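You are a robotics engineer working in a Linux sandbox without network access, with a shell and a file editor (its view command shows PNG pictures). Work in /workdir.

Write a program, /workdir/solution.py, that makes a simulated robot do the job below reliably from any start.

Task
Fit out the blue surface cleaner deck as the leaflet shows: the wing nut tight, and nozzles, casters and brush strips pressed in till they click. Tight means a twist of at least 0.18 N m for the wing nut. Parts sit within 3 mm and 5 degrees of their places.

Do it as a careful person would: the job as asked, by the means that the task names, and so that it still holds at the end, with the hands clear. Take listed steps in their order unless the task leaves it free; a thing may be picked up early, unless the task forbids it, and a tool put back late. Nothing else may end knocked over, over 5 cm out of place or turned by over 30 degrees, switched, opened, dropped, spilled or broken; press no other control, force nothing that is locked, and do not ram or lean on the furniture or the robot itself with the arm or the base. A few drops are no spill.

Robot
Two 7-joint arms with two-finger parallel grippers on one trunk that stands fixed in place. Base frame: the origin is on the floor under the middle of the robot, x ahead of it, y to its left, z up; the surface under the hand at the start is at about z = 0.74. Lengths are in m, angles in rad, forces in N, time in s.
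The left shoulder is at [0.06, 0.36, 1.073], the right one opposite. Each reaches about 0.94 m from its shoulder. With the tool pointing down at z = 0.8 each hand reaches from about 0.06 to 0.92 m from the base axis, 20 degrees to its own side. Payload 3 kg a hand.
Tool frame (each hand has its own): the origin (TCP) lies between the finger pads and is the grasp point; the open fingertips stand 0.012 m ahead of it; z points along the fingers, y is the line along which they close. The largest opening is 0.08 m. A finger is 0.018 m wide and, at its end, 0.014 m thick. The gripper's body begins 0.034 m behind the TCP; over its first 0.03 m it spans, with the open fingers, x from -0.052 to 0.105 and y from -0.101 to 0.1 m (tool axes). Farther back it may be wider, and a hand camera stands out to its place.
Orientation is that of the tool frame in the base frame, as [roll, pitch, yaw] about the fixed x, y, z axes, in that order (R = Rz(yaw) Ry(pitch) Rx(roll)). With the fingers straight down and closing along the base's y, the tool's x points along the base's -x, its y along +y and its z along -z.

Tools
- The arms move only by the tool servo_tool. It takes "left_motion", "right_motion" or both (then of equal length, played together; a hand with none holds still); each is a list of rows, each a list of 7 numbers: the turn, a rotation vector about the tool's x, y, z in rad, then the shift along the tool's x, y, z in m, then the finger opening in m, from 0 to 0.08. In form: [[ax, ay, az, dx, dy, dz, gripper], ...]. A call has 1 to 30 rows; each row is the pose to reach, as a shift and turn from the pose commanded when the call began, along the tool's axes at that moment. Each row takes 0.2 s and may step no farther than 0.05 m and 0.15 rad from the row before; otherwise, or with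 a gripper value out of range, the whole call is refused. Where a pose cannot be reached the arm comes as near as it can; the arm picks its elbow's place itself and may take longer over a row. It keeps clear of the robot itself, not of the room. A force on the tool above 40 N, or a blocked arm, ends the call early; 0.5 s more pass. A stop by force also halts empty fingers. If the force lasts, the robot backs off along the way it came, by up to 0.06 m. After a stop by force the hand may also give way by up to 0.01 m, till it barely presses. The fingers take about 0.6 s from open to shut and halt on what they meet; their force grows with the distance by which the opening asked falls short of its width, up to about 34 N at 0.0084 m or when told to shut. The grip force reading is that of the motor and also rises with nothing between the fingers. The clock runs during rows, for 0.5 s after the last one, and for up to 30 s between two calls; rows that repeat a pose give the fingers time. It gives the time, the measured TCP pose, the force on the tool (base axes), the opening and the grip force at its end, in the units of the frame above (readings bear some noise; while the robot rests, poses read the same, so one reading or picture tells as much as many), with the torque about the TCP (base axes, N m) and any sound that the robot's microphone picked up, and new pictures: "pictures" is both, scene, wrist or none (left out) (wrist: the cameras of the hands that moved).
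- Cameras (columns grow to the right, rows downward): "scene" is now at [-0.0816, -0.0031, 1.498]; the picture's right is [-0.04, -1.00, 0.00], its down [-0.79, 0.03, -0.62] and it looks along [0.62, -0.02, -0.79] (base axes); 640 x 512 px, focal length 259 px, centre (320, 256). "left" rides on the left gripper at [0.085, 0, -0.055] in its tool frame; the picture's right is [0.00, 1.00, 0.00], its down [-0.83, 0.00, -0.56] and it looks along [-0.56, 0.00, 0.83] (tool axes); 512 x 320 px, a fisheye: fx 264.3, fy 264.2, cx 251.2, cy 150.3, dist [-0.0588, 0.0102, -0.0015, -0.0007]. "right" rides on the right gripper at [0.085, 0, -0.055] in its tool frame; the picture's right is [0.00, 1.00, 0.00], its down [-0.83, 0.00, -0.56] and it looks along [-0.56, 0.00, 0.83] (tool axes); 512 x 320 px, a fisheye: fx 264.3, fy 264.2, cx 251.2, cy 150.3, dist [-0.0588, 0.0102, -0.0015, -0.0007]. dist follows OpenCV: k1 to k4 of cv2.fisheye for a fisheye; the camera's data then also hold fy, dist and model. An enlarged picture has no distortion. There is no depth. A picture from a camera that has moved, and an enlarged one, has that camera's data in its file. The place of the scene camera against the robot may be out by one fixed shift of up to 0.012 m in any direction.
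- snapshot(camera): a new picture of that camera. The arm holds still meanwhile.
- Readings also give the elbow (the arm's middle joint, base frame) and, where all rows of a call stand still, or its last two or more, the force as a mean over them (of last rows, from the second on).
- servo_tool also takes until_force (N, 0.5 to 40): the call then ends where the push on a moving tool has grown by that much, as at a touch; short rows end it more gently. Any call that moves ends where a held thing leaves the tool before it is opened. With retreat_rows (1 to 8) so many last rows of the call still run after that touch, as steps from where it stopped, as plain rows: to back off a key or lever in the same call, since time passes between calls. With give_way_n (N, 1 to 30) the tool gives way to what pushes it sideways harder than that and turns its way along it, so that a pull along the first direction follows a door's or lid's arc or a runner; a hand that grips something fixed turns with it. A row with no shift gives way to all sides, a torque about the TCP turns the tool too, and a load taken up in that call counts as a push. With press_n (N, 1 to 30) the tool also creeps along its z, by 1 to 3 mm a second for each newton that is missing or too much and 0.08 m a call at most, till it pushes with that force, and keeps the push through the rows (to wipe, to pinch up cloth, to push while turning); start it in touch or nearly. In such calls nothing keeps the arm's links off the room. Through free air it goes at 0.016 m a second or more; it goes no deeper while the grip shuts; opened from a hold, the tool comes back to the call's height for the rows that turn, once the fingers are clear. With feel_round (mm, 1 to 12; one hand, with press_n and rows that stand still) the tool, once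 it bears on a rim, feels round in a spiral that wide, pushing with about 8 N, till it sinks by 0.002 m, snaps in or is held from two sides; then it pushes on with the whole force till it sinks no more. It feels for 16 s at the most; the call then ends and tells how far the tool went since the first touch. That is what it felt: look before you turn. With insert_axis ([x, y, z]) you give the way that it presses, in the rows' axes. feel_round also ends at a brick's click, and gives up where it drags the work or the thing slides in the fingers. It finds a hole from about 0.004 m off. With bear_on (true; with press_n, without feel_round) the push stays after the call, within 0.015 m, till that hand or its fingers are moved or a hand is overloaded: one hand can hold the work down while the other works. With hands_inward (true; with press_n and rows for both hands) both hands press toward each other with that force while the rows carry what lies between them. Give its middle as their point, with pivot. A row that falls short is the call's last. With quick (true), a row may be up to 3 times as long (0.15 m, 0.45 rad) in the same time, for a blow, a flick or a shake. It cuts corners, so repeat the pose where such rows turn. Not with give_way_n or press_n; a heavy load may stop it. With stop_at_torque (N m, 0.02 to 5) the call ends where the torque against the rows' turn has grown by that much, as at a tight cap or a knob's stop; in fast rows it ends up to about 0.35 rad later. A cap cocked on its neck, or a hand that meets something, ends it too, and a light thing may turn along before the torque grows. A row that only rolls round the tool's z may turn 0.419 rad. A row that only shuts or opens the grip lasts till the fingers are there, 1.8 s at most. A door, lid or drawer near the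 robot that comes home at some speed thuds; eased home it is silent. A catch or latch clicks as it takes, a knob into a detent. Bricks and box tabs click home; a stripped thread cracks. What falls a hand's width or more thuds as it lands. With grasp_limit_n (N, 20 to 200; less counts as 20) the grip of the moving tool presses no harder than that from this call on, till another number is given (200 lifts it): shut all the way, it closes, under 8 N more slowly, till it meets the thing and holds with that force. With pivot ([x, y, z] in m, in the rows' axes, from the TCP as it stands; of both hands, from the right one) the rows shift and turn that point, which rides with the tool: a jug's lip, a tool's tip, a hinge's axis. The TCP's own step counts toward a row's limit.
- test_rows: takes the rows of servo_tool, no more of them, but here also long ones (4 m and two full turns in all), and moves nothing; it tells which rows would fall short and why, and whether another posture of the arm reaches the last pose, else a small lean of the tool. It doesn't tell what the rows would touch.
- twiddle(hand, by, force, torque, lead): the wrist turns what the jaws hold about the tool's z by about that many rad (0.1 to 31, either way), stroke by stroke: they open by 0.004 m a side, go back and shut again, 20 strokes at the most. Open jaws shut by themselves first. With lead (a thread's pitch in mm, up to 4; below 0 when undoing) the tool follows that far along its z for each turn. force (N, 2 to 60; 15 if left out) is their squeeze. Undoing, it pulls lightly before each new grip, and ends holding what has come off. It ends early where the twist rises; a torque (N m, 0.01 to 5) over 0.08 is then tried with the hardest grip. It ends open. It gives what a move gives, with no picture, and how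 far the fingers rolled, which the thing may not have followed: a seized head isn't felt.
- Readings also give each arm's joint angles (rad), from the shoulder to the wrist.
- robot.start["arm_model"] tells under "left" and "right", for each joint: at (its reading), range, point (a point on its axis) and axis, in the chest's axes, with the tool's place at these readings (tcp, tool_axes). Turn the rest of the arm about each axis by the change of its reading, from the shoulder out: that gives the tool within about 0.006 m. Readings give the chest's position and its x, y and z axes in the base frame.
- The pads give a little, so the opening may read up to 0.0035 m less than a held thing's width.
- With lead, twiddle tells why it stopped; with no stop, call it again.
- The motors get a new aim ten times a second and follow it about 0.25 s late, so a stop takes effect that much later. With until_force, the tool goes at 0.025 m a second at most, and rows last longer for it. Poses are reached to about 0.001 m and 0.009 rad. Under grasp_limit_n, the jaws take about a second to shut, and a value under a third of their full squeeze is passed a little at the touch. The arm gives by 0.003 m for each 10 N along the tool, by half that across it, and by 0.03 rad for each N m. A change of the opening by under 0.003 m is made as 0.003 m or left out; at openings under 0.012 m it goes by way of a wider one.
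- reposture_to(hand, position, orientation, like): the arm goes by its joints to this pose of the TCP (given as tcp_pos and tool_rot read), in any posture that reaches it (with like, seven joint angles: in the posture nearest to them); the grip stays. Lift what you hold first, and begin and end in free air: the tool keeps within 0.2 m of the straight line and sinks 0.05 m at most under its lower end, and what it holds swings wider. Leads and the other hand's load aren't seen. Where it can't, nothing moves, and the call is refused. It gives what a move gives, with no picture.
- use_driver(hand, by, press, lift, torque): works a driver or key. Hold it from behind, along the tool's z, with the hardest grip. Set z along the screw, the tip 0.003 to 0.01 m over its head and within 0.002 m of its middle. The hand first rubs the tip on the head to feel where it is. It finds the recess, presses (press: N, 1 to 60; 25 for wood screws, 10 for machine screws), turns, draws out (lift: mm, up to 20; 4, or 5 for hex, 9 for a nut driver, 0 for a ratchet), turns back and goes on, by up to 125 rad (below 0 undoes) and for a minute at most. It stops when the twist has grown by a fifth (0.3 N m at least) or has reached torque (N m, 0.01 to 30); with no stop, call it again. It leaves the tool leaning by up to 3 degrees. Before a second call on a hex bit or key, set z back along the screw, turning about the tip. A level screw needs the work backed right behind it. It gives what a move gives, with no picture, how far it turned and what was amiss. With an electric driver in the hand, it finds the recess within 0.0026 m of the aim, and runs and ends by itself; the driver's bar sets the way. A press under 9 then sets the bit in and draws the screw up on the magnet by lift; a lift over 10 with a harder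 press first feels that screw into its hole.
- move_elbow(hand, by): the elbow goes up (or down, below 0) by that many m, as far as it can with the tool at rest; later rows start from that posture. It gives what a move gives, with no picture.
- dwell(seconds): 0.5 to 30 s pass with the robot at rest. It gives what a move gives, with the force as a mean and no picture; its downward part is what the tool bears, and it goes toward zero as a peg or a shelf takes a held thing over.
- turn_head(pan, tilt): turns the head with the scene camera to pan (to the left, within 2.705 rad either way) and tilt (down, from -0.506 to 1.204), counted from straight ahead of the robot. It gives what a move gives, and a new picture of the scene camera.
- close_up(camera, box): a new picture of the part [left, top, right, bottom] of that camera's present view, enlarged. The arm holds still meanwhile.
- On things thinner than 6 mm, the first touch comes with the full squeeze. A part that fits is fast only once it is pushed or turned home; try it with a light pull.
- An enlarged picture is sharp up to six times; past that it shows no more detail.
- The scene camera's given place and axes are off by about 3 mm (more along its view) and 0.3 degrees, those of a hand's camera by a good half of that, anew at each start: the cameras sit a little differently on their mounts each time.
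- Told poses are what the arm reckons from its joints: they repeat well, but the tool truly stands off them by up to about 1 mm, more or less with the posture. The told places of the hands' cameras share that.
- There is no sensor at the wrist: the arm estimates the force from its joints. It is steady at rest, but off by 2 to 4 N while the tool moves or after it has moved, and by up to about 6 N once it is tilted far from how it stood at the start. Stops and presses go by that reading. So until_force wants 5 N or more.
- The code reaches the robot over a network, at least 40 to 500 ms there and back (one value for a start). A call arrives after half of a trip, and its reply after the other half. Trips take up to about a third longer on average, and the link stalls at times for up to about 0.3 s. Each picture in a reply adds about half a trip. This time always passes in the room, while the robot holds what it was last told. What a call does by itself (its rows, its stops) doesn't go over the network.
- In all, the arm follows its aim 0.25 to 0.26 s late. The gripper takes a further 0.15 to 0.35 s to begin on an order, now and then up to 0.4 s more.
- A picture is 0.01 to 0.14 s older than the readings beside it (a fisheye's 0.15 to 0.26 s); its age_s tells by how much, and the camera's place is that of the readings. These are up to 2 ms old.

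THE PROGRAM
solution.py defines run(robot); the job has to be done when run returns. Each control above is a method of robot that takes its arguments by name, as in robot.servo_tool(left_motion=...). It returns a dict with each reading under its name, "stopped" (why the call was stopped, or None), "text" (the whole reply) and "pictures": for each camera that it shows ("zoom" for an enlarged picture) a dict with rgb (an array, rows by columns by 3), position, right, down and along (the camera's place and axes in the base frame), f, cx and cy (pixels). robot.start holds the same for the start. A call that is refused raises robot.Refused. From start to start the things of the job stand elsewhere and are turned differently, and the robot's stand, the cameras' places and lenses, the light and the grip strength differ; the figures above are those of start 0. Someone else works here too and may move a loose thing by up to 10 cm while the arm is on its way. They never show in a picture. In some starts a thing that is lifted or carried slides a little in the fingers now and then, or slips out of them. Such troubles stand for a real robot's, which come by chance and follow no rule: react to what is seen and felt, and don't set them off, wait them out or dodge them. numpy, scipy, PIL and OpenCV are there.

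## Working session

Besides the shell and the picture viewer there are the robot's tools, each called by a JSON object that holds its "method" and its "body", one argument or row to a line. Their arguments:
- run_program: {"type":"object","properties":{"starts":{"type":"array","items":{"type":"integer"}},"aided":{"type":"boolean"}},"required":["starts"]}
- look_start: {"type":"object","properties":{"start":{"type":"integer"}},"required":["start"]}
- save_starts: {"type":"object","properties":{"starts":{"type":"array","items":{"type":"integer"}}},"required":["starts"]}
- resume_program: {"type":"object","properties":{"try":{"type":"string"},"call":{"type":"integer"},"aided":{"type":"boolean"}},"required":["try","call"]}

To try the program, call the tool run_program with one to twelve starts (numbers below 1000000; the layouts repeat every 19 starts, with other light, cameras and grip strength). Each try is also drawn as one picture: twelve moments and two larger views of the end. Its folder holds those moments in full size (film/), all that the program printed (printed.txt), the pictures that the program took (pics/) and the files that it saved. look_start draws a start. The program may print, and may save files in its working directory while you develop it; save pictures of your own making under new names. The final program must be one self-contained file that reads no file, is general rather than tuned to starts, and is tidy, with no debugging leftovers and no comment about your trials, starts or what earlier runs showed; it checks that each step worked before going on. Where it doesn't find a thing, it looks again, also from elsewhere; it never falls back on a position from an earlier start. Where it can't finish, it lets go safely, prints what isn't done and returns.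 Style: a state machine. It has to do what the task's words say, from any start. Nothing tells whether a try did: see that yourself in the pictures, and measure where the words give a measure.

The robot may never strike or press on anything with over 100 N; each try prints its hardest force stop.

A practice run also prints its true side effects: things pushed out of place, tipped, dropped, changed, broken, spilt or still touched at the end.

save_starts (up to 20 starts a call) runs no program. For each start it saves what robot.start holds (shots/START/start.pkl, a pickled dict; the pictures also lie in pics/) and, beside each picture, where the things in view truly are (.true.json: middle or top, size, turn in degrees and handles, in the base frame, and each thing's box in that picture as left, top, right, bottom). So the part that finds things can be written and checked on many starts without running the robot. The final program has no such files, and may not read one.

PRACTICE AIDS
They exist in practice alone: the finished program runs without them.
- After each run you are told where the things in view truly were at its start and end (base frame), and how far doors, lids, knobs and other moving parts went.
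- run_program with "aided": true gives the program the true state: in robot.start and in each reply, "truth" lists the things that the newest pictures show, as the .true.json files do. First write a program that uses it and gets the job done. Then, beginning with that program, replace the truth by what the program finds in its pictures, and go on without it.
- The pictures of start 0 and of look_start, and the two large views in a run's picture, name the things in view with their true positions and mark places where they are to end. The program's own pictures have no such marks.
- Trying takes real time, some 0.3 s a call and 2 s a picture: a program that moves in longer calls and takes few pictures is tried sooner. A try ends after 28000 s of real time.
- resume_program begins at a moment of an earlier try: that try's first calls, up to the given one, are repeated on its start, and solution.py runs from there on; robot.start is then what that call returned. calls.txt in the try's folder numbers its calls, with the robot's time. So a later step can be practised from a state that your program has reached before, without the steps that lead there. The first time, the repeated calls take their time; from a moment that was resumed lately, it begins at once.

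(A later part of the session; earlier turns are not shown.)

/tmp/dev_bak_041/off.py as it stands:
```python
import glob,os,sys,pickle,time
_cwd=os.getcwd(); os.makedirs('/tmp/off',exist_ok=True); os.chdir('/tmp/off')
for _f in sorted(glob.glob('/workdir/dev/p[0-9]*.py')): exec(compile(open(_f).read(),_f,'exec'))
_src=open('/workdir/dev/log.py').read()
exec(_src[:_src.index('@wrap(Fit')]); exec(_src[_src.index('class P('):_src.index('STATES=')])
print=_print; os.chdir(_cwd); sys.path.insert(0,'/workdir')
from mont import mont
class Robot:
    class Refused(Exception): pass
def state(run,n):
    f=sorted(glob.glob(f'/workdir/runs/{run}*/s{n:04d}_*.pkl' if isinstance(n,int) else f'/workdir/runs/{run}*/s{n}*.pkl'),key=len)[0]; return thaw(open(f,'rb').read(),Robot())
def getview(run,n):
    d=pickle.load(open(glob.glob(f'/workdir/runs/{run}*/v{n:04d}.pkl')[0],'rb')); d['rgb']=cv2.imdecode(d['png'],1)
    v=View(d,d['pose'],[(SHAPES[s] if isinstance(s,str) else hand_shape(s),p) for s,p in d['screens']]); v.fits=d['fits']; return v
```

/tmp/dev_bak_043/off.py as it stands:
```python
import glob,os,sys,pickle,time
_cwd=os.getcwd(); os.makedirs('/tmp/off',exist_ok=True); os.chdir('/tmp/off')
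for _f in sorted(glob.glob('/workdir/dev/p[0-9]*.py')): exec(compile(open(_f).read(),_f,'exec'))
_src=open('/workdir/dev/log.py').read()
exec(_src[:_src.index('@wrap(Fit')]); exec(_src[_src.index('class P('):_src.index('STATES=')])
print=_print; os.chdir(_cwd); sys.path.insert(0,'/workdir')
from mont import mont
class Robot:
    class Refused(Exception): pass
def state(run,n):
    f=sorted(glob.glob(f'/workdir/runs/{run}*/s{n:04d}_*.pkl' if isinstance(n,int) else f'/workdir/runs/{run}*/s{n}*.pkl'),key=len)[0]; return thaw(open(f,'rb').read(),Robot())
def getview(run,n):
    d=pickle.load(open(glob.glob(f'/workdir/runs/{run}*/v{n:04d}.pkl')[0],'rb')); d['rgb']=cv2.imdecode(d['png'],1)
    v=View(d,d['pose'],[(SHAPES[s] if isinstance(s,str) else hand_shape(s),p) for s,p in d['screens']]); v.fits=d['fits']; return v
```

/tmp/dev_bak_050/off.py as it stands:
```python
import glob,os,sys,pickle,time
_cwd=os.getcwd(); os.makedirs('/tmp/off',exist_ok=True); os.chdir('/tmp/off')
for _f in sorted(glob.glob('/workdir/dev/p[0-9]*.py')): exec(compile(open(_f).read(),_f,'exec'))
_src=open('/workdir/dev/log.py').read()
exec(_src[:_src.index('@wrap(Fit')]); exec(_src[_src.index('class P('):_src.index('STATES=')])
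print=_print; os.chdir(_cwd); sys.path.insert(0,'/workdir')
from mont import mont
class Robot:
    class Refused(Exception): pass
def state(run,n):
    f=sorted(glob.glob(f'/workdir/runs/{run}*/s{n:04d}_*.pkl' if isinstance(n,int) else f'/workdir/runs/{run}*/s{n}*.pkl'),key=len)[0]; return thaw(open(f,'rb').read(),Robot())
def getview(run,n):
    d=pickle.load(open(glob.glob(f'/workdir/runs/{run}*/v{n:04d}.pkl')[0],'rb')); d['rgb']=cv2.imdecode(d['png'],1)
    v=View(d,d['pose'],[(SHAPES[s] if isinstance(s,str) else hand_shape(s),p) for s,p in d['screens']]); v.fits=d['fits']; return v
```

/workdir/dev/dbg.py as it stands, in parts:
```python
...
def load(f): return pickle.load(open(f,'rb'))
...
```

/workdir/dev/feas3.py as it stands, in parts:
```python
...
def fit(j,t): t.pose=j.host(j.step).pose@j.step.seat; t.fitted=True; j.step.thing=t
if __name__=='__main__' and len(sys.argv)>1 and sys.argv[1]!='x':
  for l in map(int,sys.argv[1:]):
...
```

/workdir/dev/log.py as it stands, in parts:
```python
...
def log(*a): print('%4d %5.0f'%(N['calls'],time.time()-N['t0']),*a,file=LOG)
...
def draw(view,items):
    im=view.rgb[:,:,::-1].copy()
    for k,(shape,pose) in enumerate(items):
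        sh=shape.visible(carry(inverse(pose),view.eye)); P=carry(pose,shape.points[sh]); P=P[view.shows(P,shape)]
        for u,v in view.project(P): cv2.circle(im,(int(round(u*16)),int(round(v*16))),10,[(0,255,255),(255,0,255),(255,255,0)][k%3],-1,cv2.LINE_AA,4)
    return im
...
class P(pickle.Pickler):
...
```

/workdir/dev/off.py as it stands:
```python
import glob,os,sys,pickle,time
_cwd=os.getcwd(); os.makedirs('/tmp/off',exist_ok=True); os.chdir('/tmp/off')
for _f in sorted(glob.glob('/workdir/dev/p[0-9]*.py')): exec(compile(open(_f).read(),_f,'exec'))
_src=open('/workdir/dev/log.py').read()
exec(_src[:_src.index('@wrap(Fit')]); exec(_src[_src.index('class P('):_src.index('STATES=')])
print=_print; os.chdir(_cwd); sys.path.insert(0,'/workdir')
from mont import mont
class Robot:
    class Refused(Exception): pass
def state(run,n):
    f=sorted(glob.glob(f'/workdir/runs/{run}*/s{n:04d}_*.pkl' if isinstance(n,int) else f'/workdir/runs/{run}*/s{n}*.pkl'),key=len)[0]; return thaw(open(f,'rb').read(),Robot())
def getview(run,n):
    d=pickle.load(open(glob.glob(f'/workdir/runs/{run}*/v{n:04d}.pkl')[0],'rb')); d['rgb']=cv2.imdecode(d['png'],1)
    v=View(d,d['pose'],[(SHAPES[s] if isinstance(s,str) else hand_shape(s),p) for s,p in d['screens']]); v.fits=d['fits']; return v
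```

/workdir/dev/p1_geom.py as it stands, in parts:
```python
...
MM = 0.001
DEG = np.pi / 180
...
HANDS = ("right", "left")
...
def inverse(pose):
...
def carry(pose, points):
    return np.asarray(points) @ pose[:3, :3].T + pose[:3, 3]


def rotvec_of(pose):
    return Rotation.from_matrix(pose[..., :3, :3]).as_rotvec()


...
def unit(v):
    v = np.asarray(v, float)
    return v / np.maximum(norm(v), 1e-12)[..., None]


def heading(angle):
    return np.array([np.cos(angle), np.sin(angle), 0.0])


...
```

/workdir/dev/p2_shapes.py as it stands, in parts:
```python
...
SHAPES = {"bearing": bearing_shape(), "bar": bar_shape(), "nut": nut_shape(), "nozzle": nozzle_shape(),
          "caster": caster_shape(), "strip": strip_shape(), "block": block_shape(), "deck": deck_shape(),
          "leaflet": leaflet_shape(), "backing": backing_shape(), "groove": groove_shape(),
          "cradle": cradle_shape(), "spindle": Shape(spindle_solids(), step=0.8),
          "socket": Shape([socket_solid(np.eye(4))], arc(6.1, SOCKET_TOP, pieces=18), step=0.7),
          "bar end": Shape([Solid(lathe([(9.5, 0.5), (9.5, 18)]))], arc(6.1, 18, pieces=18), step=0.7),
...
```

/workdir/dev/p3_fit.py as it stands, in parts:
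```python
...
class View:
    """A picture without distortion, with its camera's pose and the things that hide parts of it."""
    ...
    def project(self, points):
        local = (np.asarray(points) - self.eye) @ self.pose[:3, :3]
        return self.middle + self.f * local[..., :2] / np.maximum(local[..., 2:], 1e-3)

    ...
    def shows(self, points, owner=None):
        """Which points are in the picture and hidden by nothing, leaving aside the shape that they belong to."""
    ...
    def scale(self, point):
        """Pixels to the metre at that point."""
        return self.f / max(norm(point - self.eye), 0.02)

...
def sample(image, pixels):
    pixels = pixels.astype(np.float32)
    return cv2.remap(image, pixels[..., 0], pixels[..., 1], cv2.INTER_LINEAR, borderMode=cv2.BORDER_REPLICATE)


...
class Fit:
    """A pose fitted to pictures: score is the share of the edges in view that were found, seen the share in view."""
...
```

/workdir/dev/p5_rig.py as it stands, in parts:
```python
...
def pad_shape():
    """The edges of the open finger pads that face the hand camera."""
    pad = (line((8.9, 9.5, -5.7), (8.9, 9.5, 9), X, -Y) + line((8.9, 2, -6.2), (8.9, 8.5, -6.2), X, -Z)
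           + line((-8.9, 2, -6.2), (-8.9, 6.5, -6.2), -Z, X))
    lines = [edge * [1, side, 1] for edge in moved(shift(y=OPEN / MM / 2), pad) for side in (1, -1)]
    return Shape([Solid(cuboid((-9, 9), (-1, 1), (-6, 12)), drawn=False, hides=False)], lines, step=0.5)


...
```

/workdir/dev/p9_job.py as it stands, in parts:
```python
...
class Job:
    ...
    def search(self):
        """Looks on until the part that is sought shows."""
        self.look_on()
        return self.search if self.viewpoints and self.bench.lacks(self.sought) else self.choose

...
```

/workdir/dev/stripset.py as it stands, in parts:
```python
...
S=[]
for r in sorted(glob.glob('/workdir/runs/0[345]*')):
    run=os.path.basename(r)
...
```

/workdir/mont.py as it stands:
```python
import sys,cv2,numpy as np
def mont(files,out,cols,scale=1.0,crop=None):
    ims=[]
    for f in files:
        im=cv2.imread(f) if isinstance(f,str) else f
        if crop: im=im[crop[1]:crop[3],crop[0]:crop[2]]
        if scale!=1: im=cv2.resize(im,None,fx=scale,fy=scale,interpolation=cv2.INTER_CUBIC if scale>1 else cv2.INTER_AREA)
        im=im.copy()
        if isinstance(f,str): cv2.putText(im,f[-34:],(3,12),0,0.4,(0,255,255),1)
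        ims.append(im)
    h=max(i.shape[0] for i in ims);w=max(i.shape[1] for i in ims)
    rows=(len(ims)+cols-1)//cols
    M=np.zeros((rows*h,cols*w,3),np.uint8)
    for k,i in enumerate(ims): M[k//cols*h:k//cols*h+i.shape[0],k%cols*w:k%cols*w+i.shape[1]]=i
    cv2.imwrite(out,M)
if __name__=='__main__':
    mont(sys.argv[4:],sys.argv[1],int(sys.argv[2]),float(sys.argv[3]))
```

```bash
cd /workdir; grep -H "+  bar" runs/*/log.txt | awk '{print $NF}' | sort | uniq -c; grep -H "+  bar" runs/*/log.txt | grep -v " 1\.\]" | cut -c1-120; cat > /tmp/b.py <<'E'
exec(open('/workdir/dev/off.py').read())
ims=[]
for run,ns in (('052_start31',(26,122,134,150,171,257)),):
    for n in ns:
        v=getview(run,n); pose=[p for k,p in v.fits if k=='bar'][0]
        for s in (-1,1):
            c=carry(pose,(0.092*s,0,0.009)); u=v.project(c); r=int(0.022*v.scale(c))
            ims.append(cv2.resize(cv2.getRectSubPix(v.rgb[:,:,::-1].copy(),(2*r,2*r),tuple(map(float,u))),(200,200),interpolation=cv2.INTER_CUBIC))
import re
for d in sorted(glob.glob('/workdir/runs/05[012]*'))[:12]:
    L=open(d+'/log.txt').read(); m=re.search(r'view (\d+) bar 0\.[5-9]',L)
    if not m: continue
    v=getview(os.path.basename(d),int(m[1])); pose=[p for k,p in v.fits if k=='bar'][0]
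    for s in (-1,1):
        c=carry(pose,(0.092*s,0,0.009)); u=v.project(c); r=int(0.022*v.scale(c))
        ims.append(cv2.resize(cv2.getRectSubPix(v.rgb[:,:,::-1].copy(),(2*r,2*r),tuple(map(float,u))),(200,200),interpolation=cv2.INTER_CUBIC))
mont(ims,'/workdir/v/a.png',6,1)
E
python /tmp/b.py
```

```text
      1 -1.]
      1 0.]
     54 1.]
runs/032_start11/log.txt:  86   200    +  bar [ 0.651 -0.381  0.753] yaw -4 z [-0. -1.  0.]
runs/052_start31/log.txt:  26    89    +  bar [ 0.491 -0.447  0.749] yaw 20 z [ 0.  0. -1.]
```

View /workdir/v/a.png

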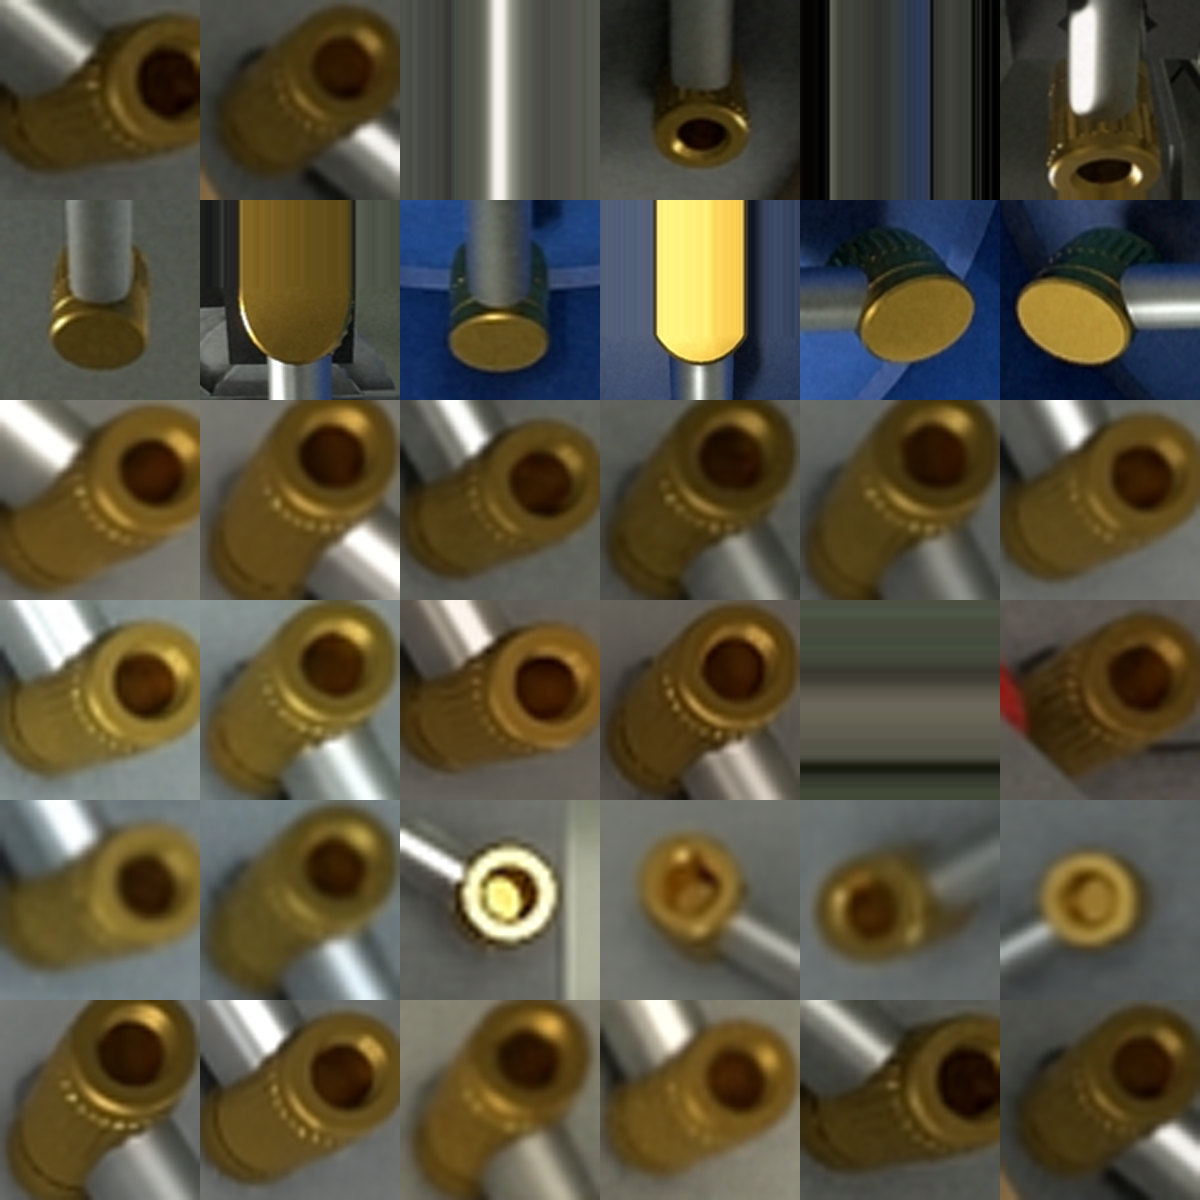

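```bash
cd /workdir; cat > /tmp/b.py <<'E'
exec(open('/workdir/dev/off.py').read())
import re
spots=np.array([r*heading(a) for r in (1.5,3,4.5,6) for a in np.arange(12)*np.pi/6])*MM
out=[];ims=[]
for d in sorted(glob.glob('/workdir/runs/0[345]*'))[-75:]:
    if not os.path.exists(d+'/log.txt'): continue
    L=open(d+'/log.txt').read()
    for m in re.finditer(r'view (\d+) bar (0\.[3-9]\d)',L):
        try: v=getview(os.path.basename(d),int(m[1]))
        except Exception as e: continue
        pose=[p for k,p in v.fits if k=='bar'][0]; eye=carry(inverse(pose),v.eye)
        for s in (-1,1):
            up=eye[2]>0; c=np.array([0.092*s,0,0.018 if up else 0.0005]); cos=abs(unit(eye-c)[2]); P=carry(pose,c+spots)
            if cos<0.3 or not v.shows(P,SHAPES['bar']).all(): continue
            l=sample(v.rgb[...,:2].mean(axis=2,dtype=np.float32),v.project(P)[None])[0]
            lo,hi=np.percentile(l,(15,85)); con=1-lo/hi
            out.append((con,os.path.basename(d),m[1],m[2],up,cos,v.scale(P[0])/1000))
            u=v.project(carry(pose,c)); r=int(0.015*v.scale(P[0])); im=cv2.resize(cv2.getRectSubPix(v.rgb[:,:,::-1].copy(),(2*r,2*r),tuple(map(float,u))),(120,120),interpolation=cv2.INTER_CUBIC)
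            cv2.putText(im,'%.2f %s %.1f'%(con,'S' if up else 'B',cos),(2,12),0,.45,(255,255,255),1); ims.append(im)
o=np.argsort([x[0] for x in out]); print(len(out),np.histogram([x[0] for x in out],np.arange(0,1.01,.05))[0])
mont([ims[k] for k in o[:60]],'/workdir/v/a.png',12,1)
E
python /tmp/b.py
```

```text
Traceback (most recent call last):
  File "/tmp/b.py", line 11, in <module>
    pose=[p for k,p in v.fits if k=='bar'][0]; eye=carry(inverse(pose),v.eye)
         ~~~~~~~~~~~~~~~~~~~~~~~~~~~~~~~~~^^^
IndexError: list index out of range
```

View /workdir/v/a.png

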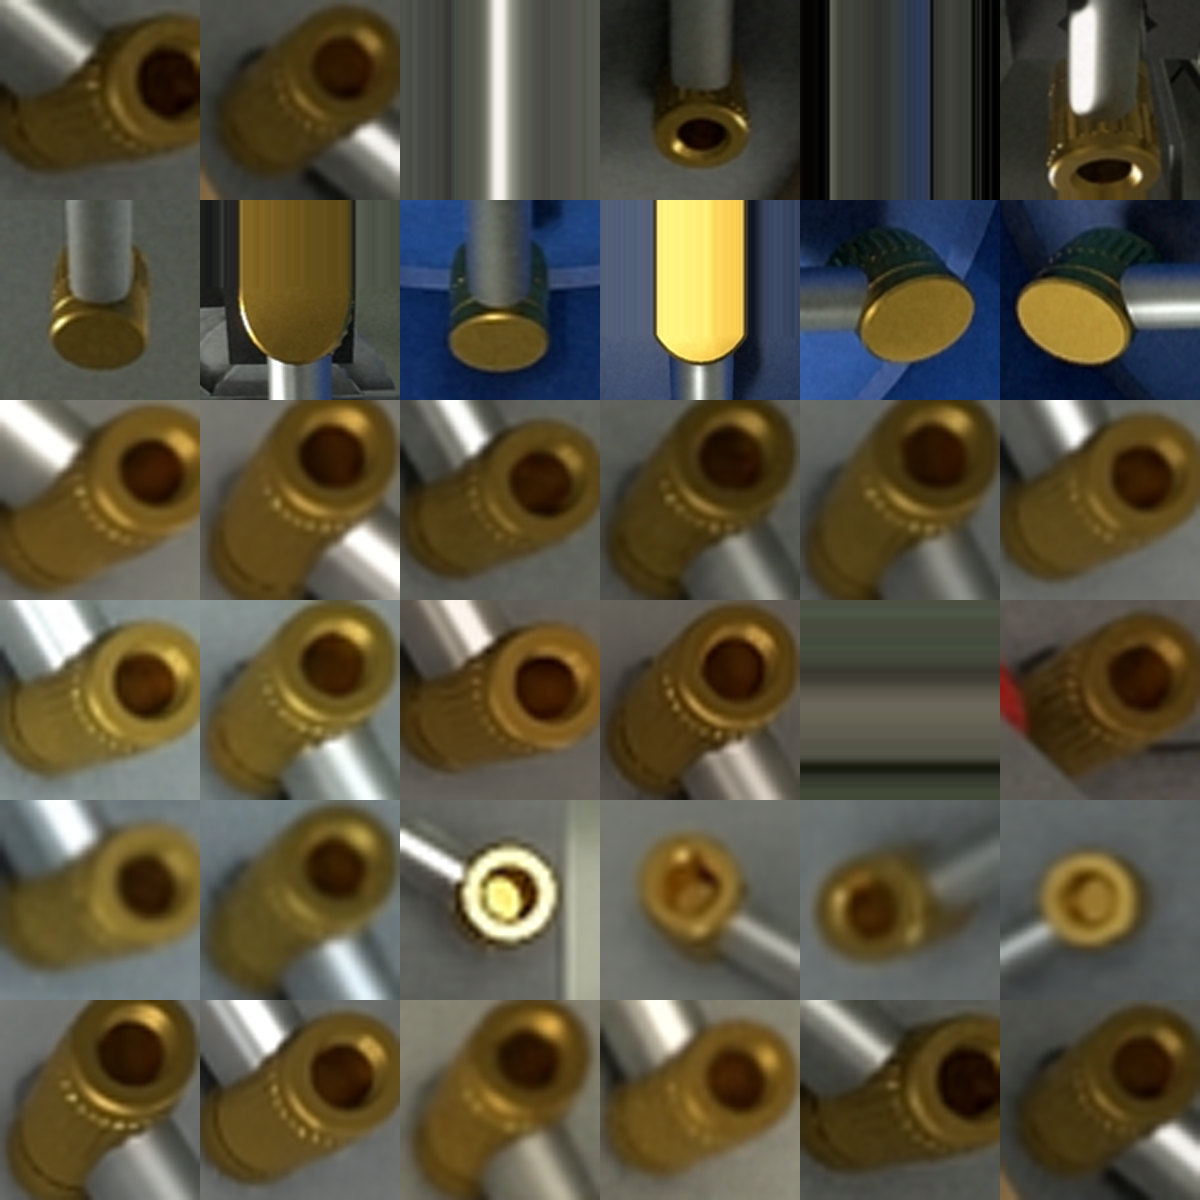

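```bash
cd /workdir; sed -i "s/        pose=\[p for k,p in v.fits if k=='bar'\]\[0\]; eye/        if 'bar' not in dict(v.fits): continue\n        pose=dict(v.fits)['bar']; eye/" /tmp/b.py; python /tmp/b.py
```

```text
275 [ 2  4  0  7 11 11 12  9 10 11 19 17 24 32 26 27 32 17  4  0]
```

View /workdir/v/a.png

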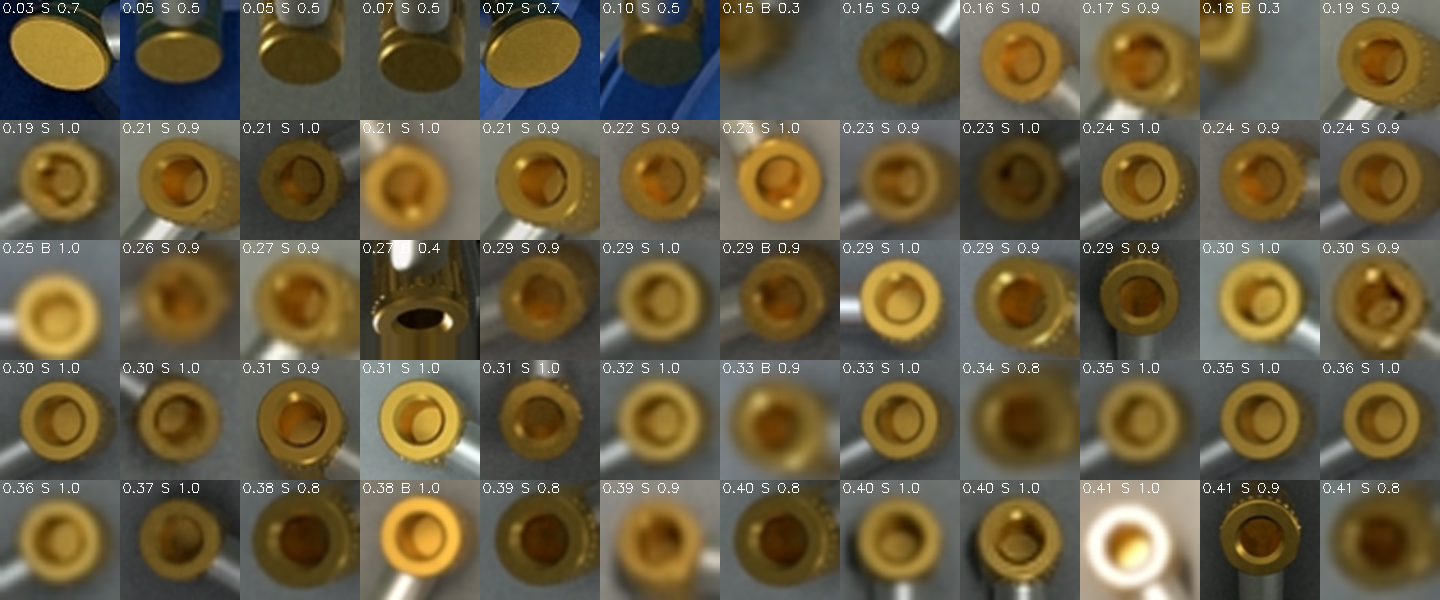

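```bash
cd /workdir; cat ll.sh; ./ll.sh 052_start33 60 82 | cut -c1-210; grep -h "view.*spindle" runs/05*/log.txt | awk '{print $6}' | cut -d/ -f1 | sort | tr '\n' ' '
```

```text
#!/bin/bash
awk -v a=${2:-0} -v b=${3:-99999} '$1>=a && $1<=b' /workdir/runs/$1*/log.txt | sed "s/[a-z]* joints allow.*]//" | cut -c1-5,12-190 | sed 's/  */ /g'
 60 servo l dt 2.0 [0.3281, -0.2196, 0.8131] F [0.5, 0.4, 0.8] Tz -0.1 w 0.0304 j7 -1.005 
 60 == route
 60 == seat bearing left tilt 0 cost 0.0 at [0.469, -0.02, 0.804] spot [0.0, 0.0, 5.0] w 32 
 61 servo l dt 2.7 [0.3282, -0.2199, 0.9808] F [-1.4, 0.0, -1.2] Tz 0.11 w 0.0304 j7 -1.117 
 62 repos l dt 2.6 [0.469, -0.0207, 0.9804] F [-0.2, -0.7, 0.4] Tz 0.09 w 0.0301 j7 -0.824 
 63 servo l dt 1.8 [0.4688, -0.0202, 0.8588] F [-2.0, 0.3, 0.2] Tz 0.16 w 0.0301 j7 -0.806 
 64 in hand [1.4 0.3 1.6] [ 0. 0.5 -0.1]
 65 seat moved [-2.2 -1. 0. ]
 65 view 64 bearing 0.86/0.86/0.89 [ 0.469 -0.019 0.849]
 65 view 65 spindle 0.37/0.37/0.97 [ 0.467 -0.021 0.807]
 66 servo l dt 3.5 [0.467, -0.0229, 0.8461] F [-0.6, 1.1, 1.0] Tz 0.02 w 0.0301 j7 -0.798 
 66 over 40.6 [ 0.1 -0.4] [0. 0. 0.5]
 67 servo l {'until_force': 7} dt 2.2 [0.467, -0.0229, 0.8321] F [0.3, 0.2, 1.1] Tz 0.15 w 0.0301 j7 -0.792 stopped in row 8 (left hand): the force on the tool changed by as mu
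 67 over 26.6 [ 0.1 -0.4] [0. 0. 0.5]
 68 servo l {'press_n': 9} dt 2.0 [0.4671, -0.0225, 0.8313] F [-1.5, 2.8, 7.5] Tz 0.15 w 0.0301 j7 -0.792 
 68 over 25.8 [ 0.5 -0.3] [ 0.2 -0. 0.5]
 69 servo l {'press_n': 10, 'feel_round': 4} dt 4.0 [0.4654, -0.0209, 0.8082] F [-1.2, -0.3, 1.6] Tz 0.07 w 0.0301 j7 -0.812 stopped in row 6 (left hand): it sank and bears aga
 69 over 2.7 [0.8 1.6] [-1.2 1.1 0.1]
 70 servo l {'until_force': 7} dt 1.4 [0.4654, -0.0209, 0.8083] F [0.2, -1.3, 1.2] Tz 0.05 w 0.0301 j7 -0.812 stopped in row 3 (left hand): the force on the tool changed by as 
 70 over 2.8 [0.8 1.6] [-1.2 1.1 0. ]
 71 servo l {'press_n': 9} dt 1.9 [0.4655, -0.021, 0.8082] F [-1.4, 0.2, 8.0] Tz 0.06 w 0.0301 j7 -0.81 
 71 over 2.7 [0.7 1.5] [-1.1 1.1 0.1]
 72 servo l {'press_n': 10, 'feel_round': 4} dt 5.9 [0.4643, -0.0209, 0.8082] F [1.0, -1.3, 1.5] Tz 0.04 w 0.0301 j7 -0.806 stopped in row 6 (left hand): it sank and bears agai
 72 over 2.7 [0.2 2.4] [-1.7 1.2 -0.2]
 73 servo l {'until_force': 7} dt 1.3 [0.4643, -0.0209, 0.8082] F [-0.1, 0.3, 1.7] Tz 0.09 w 0.0301 j7 -0.806 stopped in row 3 (left hand): the force on the tool changed by as 
 73 over 2.7 [0.2 2.4] [-1.7 1.2 -0.2]
 74 servo l {'press_n': 9} dt 1.9 [0.4645, -0.0212, 0.8081] F [-2.0, 2.0, 8.5] Tz 0.08 w 0.0301 j7 -0.808 
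 74 over 2.6 [0. 2.1] [-1.6 1.2 -0.3]
 75 servo l {'press_n': 10, 'feel_round': 4} dt 6.5 [0.4644, -0.02, 0.8083] F [0.5, -0.7, 0.4] Tz -0.04 w 0.0301 j7 -0.808 stopped in row 6 (left hand): it sank and bears again
 75 over 2.8 [1. 2.7] [-2.4 1.5 -0.2]
 75 over 2.8 [1. 2.7] [-2.4 1.5 -0.2]
 76 servo l {'until_force': 15} dt 2.9 [0.4642, -0.0198, 0.8574] F [0.6, -1.0, -0.3] Tz 0.01 w 0.0301 j7 -0.817 
 76 ## seat: the bearing did not go home
 76 == recover
 76 == route
 76 == seat bearing left tilt 0 cost 0.0 at [0.465, -0.021, 0.805] spot [0.0, 0.0, 5.0] w 32 
 77 servo l dt 4.7 [0.4653, -0.0206, 0.8607] F [-0.6, -0.6, -0.5] Tz -0.06 w 0.0301 j7 -2.705 
 78 in hand [ 0.1 -0. -0.1] [ 0.2 1.4 -0.1]
 79 seat moved [-1.3 1.5 0. ]
 79 view 78 bearing 0.88/0.88/0.89 [ 0.467 -0.021 0.851]
 79 view 79 spindle 0.36/0.36/1.00 [ 0.465 -0.02 0.807]
 80 servo l dt 2.4 [0.4646, -0.0197, 0.8465] F [-0.1, -1.5, -1.4] Tz -0.05 w 0.0301 j7 -2.728 
 80 over 41.1 [ 0.6 -0. ] [-0. -0.3 -0.5]
 81 servo l {'until_force': 7} dt 3.8 [0.4643, -0.0192, 0.808] F [-1.5, 0.0, 0.3] Tz 0.02 w 0.0301 j7 -2.683 stopped in row 15 (left hand): the force on the tool changed by as 
 81 over 2.6 [-0. -0.] [-0. -0.3 -0.5]
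 82 servo l {'press_n': 9} dt 1.9 [0.4648, -0.0195, 0.808] F [-0.7, 2.2, 9.8] Tz 0.15 w 0.0301 j7 -2.684 
 82 over 2.6 [0.4 0.3] [-0.1 -0.1 -0.4]
0.32 0.36 0.37 0.39 0.52 0.55 0.62 0.73 0.75 0.75 0.77 0.77 0.79 0.79 0.79 0.79 0.79 0.81 0.82 0.82 0.83 0.83 0.84 0.84 0.84 0.85 0.85 0.86 0.86 0.86 0.86 0.86 0.86 0.86 0.87 0.87 0.87 0.88 0.88 0.88 0.88 0.88 0.88 0.89 0.89 0.89 0.89 0.89 0.90 0.90 0.91 0.91 0.91 0.91 0.91 0.92 0.92 0.93 0.93 0.95 
```

```bash
cd /workdir; cat dev/p5_rig.py; ./ll.sh 052_start33 0 12 | cut -c1-150; grep -H "view.*spindle 0.[0-5]" runs/05*/log.txt | cut -c1-100
```

```text
# ---------------------------------------------------------------- the robot's controls, in terms of poses

OPEN = 0.08


class Setback(Exception):
    """Something went otherwise than planned."""


def fisheye_pixel(picture, local):
    """Where a hand camera shows a point that is given in its own axes."""
    off = np.arctan2(norm(local[:2]), local[2])
    bent = off * (1 + sum(k * off ** (2 * n + 2) for n, k in enumerate(picture["dist"])))
    return np.array([picture["cx"], picture["cy"]]) + picture["f"] * bent * unit(local[:2])


def pad_shape():
    """The edges of the open finger pads that face the hand camera."""
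    pad = (line((8.9, 9.5, -5.7), (8.9, 9.5, 9), X, -Y) + line((8.9, 2, -6.2), (8.9, 8.5, -6.2), X, -Z)
           + line((-8.9, 2, -6.2), (-8.9, 6.5, -6.2), -Z, X))
    lines = [edge * [1, side, 1] for edge in moved(shift(y=OPEN / MM / 2), pad) for side in (1, -1)]
    return Shape([Solid(cuboid((-9, 9), (-1, 1), (-6, 12)), drawn=False, hides=False)], lines, step=0.5)


class Load:
    """A thing in a hand: the grip, and the width that the fingers read when they took it."""

    def __init__(self, thing, grip, width):
        self.thing, self.grip, self.width = thing, grip, width


class Rig:
    def __init__(self, robot):
        self.robot, self.reading = robot, dict(robot.start)
        self.lenses = robot.start["pictures"]
        self.arms = {hand: Arm(robot.start, hand) for hand in HANDS}
        self.opening = {hand: OPEN for hand in HANDS}
        self.mount = {hand: inverse(self.tool(hand)) @ camera_pose(self.lenses[hand]) for hand in HANDS}
        self.loads, self.clicks = {}, 0

    def call(self, control, **arguments):
        reply = getattr(self.robot, control)(**arguments)
        self.reading.update(reply)
        self.clicks += any(word in line for line in reply["text"].splitlines() if "heard" in line
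                           for word in ("snap", "click"))
        for hand in self.emptied():
            raise Setback(f"the {self.loads[hand].thing.kind} has slipped out of the {hand} hand")
        return reply

    def emptied(self):
        """The hands that have lost their loads."""
        return [hand for hand, load in self.loads.items() if self.width(hand) < min(load.width / 2, 4 * MM)]

    def tool(self, hand):
        return frame(Rotation.from_euler("xyz", self.reading[hand + "_tool_rot"]).as_matrix(),
                     self.reading[hand + "_tcp_pos"])

    def joints(self, hand):
        return np.array(self.reading[hand + "_joint angles"])

    def width(self, hand):
        return self.reading[hand + "_grip_width"]

    def load_pose(self, hand):
        return self.tool(hand) @ inverse(self.loads[hand].grip.pose)

    def clouds(self, hand):
        """Points on a hand and its load."""
        clouds = [carry(self.tool(hand), hand_cloud(round(self.width(hand) / MM)))]
        return clouds + [carry(self.load_pose(hand), load.thing.shape.cloud) for who, load in self.loads.items() if who == hand]

    def screens(self):
        """The hands and their loads, as they hide things from a camera."""
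        return ([(hand_shape(self.width(hand)), self.tool(hand)) for hand in HANDS]
                + [(close_looks(load.thing.kind).shape, self.load_pose(hand)) for hand, load in self.loads.items()])

    def play(self, hand, poses, openings=None, **options):
        """One row for each of these poses."""
        steps = inverse(self.tool(hand)) @ np.array(poses)
        openings = np.clip(np.broadcast_to(self.opening[hand] if openings is None else openings, len(steps)), 0, OPEN)
        self.opening[hand] = openings[-1]
        rows = np.column_stack([rotvec_of(steps), steps[:, :3, 3], openings])
        return self.call("servo_tool", **{hand + "_motion": rows.tolist()}, **options)

    def glide(self, hand, *goals, step=0.04, rest=1, opening=None, **options):
        """Moves the tool along straight lines through these poses.  Only a touch that is asked for may stop it."""
        path = [self.tool(hand)]
        for goal in goals:
            start = path[-1]
            distance, angle = gap_between(start, goal)
            count = int(max(distance / step, angle / min(0.13, 8 * step))) + 1
            path += [blend(start, goal, (k + 1) / count) for k in range(count)]
        path = path[1:] + path[-1:] * rest
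        for first in range(0, len(path), 30):
            if self.play(hand, path[first:first + 30], opening, **options)["stopped"]:
                break
        if not options and 2.5 * MM < gap_between(self.tool(hand), goals[-1])[0] < 0.02:
            self.play(hand, [blend(self.tool(hand), goals[-1], share) for share in (0.5, 1, 1)])
        distance, angle = gap_between(self.tool(hand), goals[-1])
        if not options and (distance > 8 * MM or angle > 5 * DEG):
            raise Setback(f"the {hand} hand did not get where it was sent")
        return distance

    def stay(self, hand, rows=1, opening=None, **options):
        """Rows that stand still: to work the fingers, or to press."""
        return self.play(hand, [self.tool(hand)] * rows, opening, **options)

    def swing_to(self, hand, pose, joints, most=1.5):
        """Goes to the pose by the joints, in pieces in which none of them turns by more than most."""
        start = self.joints(hand)
        count = int(np.abs(joints - start).max() / most) + 1
        for k in range(1, count + 1):
            like = start + (joints - start) * k / count
            goal = pose if k == count else self.arms[hand].chain(like)[2]
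            try:
                reply = self.call("reposture_to", hand=hand, position=goal[:3, 3].tolist(), like=like.tolist(),
                                  orientation=Rotation.from_matrix(goal[:3, :3]).as_euler("xyz").tolist())
            except self.robot.Refused:
                if most > 0.5:
                    return self.swing_to(hand, pose, joints, most / 2)
                self.glide(hand, goal)
            else:
                if reply["stopped"]:
                    raise Setback(f"the {hand} arm was stopped on its way")

    def enlarge(self, camera, middle, half):
        """An enlarged part of a camera's picture."""
        size = np.array(self.lenses[camera]["rgb"].shape[1::-1])
        half = np.minimum(half, size / 2)
        middle = np.clip(middle, half, size - half)
        box = np.round([*(middle - half), *(middle + half)]).astype(int).tolist()
        return self.call("close_up", camera=camera, box=box)["pictures"]["zoom"]

    def camera(self, hand):
        return self.tool(hand) @ self.mount[hand]

    def look(self, hand, point, radius):
        """A view of all within that radius of the point."""
        camera, lens = self.camera(hand), self.lenses[hand]
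        local = carry(inverse(camera), point)
        half = np.clip(lens["f"] * np.arctan(radius / norm(local)), 30, 165)
        return View(self.enlarge(hand, fisheye_pixel(lens, local), np.array([half, 0.625 * half])), camera)

    def calibrate(self, hand):
        """Finds how the hand camera truly sits, from where it shows the open finger pads."""
        views = []
        for side in (-1, 1):
            local = carry(inverse(self.mount[hand]), [0, side * (OPEN / 2 + 4 * MM), 0])
            picture = dict(self.enlarge(hand, fisheye_pixel(self.lenses[hand], local), np.array([45, 45])))
            rgb = np.asarray(picture["rgb"], float)
            picture["rgb"] = 3 * np.minimum(rgb, 2.2 * np.percentile(rgb.mean(axis=2), 6) + 15)
            views.append(View(picture, self.mount[hand]))
        fit = Fit(pad_shape(), np.eye(4), views, [3 * MM] * 6, (7, 4, 2, 1, 0.5))
        self.mount[hand] = inverse(fit.pose) @ self.mount[hand]
 0 == prepare
 4 == find_deck
 5 repos r dt 5.7 [0.3005, -0.6799, 1.0801] F [0.5, 1.2, 1.0] Tz 0.01 w 0.0799 j7 -0.922 
 6 servo r dt 1.9 [0.2993, -0.6797, 1.0803] F [0.3, 0.7, 1.6] Tz 0.02 w 0.0799 j7 -0.923 
 7 repos l dt 3.1 [0.2994, 0.6797, 1.0796] F [-0.3, -1.2, -0.1] Tz -0.04 w 0.0799 j7 -0.92 
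 8 servo l dt 1.2 [0.3008, 0.6806, 1.0805] F [-0.2, -0.1, 0.6] Tz 0.03 w 0.0799 j7 -0.916 
 10 + deck [ 0.455 -0.016 0.806] yaw 0 z [-0. -0. 1.]
 10 + cradle [ 0.455 -0.016 0.761] yaw 0 z [-0. -0. 1.]
 11 + leaflet [0.744 0.062 0.872] yaw 7 z [ 0. -0. 1.]
 12 + leaflet [0.75 0.684 0.872] yaw -0 z [0. 0. 1.]
 12 view 10 deck 0.82/0.82/1.00 [ 0.455 -0.016 0.805]
 12 view 11 leaflet 0.94/0.94/1.00 [0.744 0.062 0.873]
 12 view 12 leaflet 0.76/0.76/1.00 [0.75 0.684 0.872]
runs/050_start42/log.txt: 141   622      view 141 spindle 0.32/0.32/0.56 [ 0.715 -0.071  0.808]
runs/051_start27/log.txt:  65   225      view 65 spindle 0.52/0.52/0.45 [ 0.617 -0.068  0.808]
runs/051_start27/log.txt:  89   285      view 89 spindle 0.55/0.55/0.24 [ 0.616 -0.068  0.808]
runs/051_start27/log.txt: 151   443      view 151 spindle 0.39/0.39/0.48 [ 0.617 -0.069  0.808]
runs/052_start33/log.txt:  65   217      view 65 spindle 0.37/0.37/0.97 [ 0.467 -0.021  0.807]
runs/052_start33/log.txt:  79   284      view 79 spindle 0.36/0.36/1.00 [ 0.465 -0.02   0.807]
```

```bash
cd /workdir; ls runs/052_start33/pics | head -12; cat runs/052_start33/pics/$(ls runs/052_start33/pics | grep json | sed -n 4p) | head -c 700; ls runs/052_start33 | grep -v "^v0\|^s0"; ls runs/052_start33/s000*
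```

```text
000_left.json
000_left.png
000_right.json
000_right.png
000_scene.json
000_scene.png
001_zoom.json
001_zoom.png
002_zoom.json
002_zoom.png
003_zoom.json
003_zoom.png
{"position": [0.3898, -0.1941, 1.1658], "right": [-0.0021, 1.0, 0.0026], "down": [0.8268, 0.0002, 0.5625], "along": [0.5625, 0.0034, -0.8268], "f": 932.3, "cx": 755.4, "cy": -190.7, "age_s": 0.185}calls.txt
film
film.png
log.txt
pics
printed.txt
solution.py
runs/052_start33/s0000_prepare.pkl
runs/052_start33/s0004_find_deck.pkl
```

```bash
cd /workdir; cat > /tmp/c.py <<'E'
exec(open('/workdir/dev/off.py').read())
import json
def calviews(d,hand,mount):
    V=[]
    for k in ((1,2) if hand=='left' else (3,4)):
        p=json.load(open(f'{d}/pics/{k:03d}_zoom.json')); rgb=cv2.imread(f'{d}/pics/{k:03d}_zoom.png')[:,:,::-1].astype(float)
        p['rgb']=3*np.minimum(rgb,2.2*np.percentile(rgb.mean(axis=2),6)+15); v=View(p,mount); v.raw=rgb; V.append(v)
    return V
if __name__=='__main__':
  ims=[]; S=pad_shape(); print(HANDS)
  for d in sorted(glob.glob('/workdir/runs/0[45]*')):
    if not os.path.exists(d+'/s0000_prepare.pkl'): continue
    try: j=state(os.path.basename(d),'0000_prepare')
    except Exception as e: continue
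    row=[]
    for hand in HANDS:
        V=calviews(d,hand,j.rig.mount[hand]); f=Fit(S,np.eye(4),V,[3*MM]*6,(7,4,2,1,.5))
        row+=['%.2f'%f.score,(f.pose[:3,3]/MM).round(1),(rotvec_of(f.pose)/DEG).round(1)]
        if f.score<0.7 or 'start33' in d:
            for v in V: v.rgb=np.clip(v.raw*2,0,255).astype(np.uint8); im=draw(v,[(S,f.pose)]); cv2.putText(im,d[-11:]+hand+'%.2f'%f.score,(3,20),0,.8,(0,0,255),2); ims.append(cv2.resize(im,(360,360)))
    print(d[-11:],*row)
  mont(ims[-16:],'/workdir/v/a.png',4,1)
E
python /tmp/c.py | cut -c1-120
```

```text
('right', 'left')
042_start12 0.98 [-1.6  3.   1.7] [ 0.   0.1 -0. ] 0.98 [-0.   1.1 -1.3] [-0.   0.1  0.1]
042_start16 0.98 [-1.4  0.7  1.3] [ 0.1  0.1 -0.1] 0.98 [-2.4 -0.   4.3] [-0.   0.1  0. ]
042_start17 0.98 [-0.4  0.7 -1.2] [-0.   0.1 -0. ] 0.90 [ 1.3  2.7 -0.9] [-0.   0.1  0. ]
/042_start3 0.98 [-1.8  0.2  1.2] [ 0.   0.1 -0. ] 0.94 [2.6 2.4 0.5] [ 0.   0.1 -0. ]
043_start12 0.98 [-1.6  3.   1.7] [ 0.   0.1 -0. ] 0.98 [-0.   1.1 -1.3] [-0.   0.1  0.1]
043_start16 0.98 [-1.4  0.7  1.3] [ 0.1  0.1 -0.1] 0.98 [-2.4 -0.   4.3] [-0.   0.1  0. ]
043_start17 0.98 [-0.4  0.7 -1.2] [-0.   0.1 -0. ] 0.90 [ 1.3  2.7 -0.9] [-0.   0.1  0. ]
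/043_start3 0.98 [-1.8  0.2  1.2] [ 0.   0.1 -0. ] 0.94 [2.6 2.4 0.5] [ 0.   0.1 -0. ]
049_start19 0.99 [ 0.1 -0.3  1.4] [-0.   0.1  0. ] 0.97 [0.6 0.3 1.2] [0.  0.1 0. ]
049_start21 0.98 [-1.8 -1.2  2.5] [ 0.1  0.1 -0.1] 0.98 [ 1.3  0.8 -5. ] [ 0.1  0.1 -0. ]
049_start23 0.95 [ 1.7 -1.6 -0.1] [-0.   0.1 -0. ] 0.98 [ 0.6 -0.2 -1.6] [ 0.1  0.  -0. ]
049_start24 0.96 [-1.   1.2  0.4] [ 0.   0.1 -0. ] 0.98 [ 0.6 -2.1  1.7] [0.  0.1 0. ]
049_start25 0.98 [-0.6 -3.2  0.3] [ 0.2  0.1 -0.1] 0.94 [-0.3 -1.  -1.3] [ 0.1  0.1 -0. ]
049_start26 0.96 [ 1.6 -0.2  1.1] [-0.2  0.1  0.1] 0.92 [-1.7 -0.   1.1] [0.  0.1 0. ]
050_start20 0.98 [-1.  -1.   2.9] [-0.1  0.1  0. ] 0.97 [-0.3 -0.1  3.4] [-0.1 -0.   0. ]
050_start38 0.90 [0.5 1.3 0.2] [-0.   0.1  0. ] 0.89 [-0.  -1.7  1.4] [ 0.   0.1 -0. ]
050_start40 0.98 [ 0.6 -0.2  1.1] [ 0.1  0.1 -0.1] 0.97 [ 0.7 -1.2  1.8] [-0.1  0.1  0.1]
050_start42 0.90 [ 0.6 -0.5 -1.6] [-0.   0.1 -0. ] 0.98 [ 0.5  1.  -0.8] [-0.1  0.1  0.1]
050_start43 0.99 [-1.6  1.3  2.4] [ 0.   0.1 -0. ] 0.97 [-1.1  0.1  2.7] [-0.  0.  0.]
050_start44 0.98 [-1.3  0.7 -1. ] [ 0.1  0.1 -0.1] 0.97 [ 0.3  0.7 -0.9] [-0.   0.1  0. ]
051_start22 0.98 [ 0.1 -0.8  1.4] [ 0.2  0.  -0.1] 0.98 [-1.6 -1.7  0.7] [ 0.1  0.1 -0. ]
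051_start27 0.97 [ 0.2  0.1 -1.7] [-0.   0.1  0. ] 0.98 [ 0.4  0.5 -1. ] [ 0.1  0.  -0. ]
051_start28 0.98 [ 0.8 -0.8 -0.9] [-0.   0.1 -0. ] 0.97 [-1.2  0.8  0.2] [0.  0.1 0. ]
051_start29 0.98 [-1.9 -1.7  0.8] [ 0.2  0.1 -0.1] 0.92 [ 2.5  0.8 -2.4] [ 0.2  0.  -0.1]
052_start30 0.94 [ 2.2  0.3 -1. ] [ 0.1  0.1 -0. ] 0.97 [ 0.8  0.9 -0.9] [ 0.1  0.1 -0. ]
052_start31 0.98 [-3.3 -1.3 -0.2] [ 0.   0.1 -0.1] 0.98 [-0.8  3.3  1.4] [ 0.1  0.1 -0. ]
052_start32 0.98 [ 3.4  1.6 -1.9] [ 0.1  0.1 -0.1] 0.96 [-0.1  0.1 -1.1] [ 0.1  0.  -0. ]
052_start33 0.98 [-0.8  0.1 -0.2] [-0.2  0.   0.1] 0.41 [-3.3  0.8 -0.1] [ 0. -0. -0.]
```

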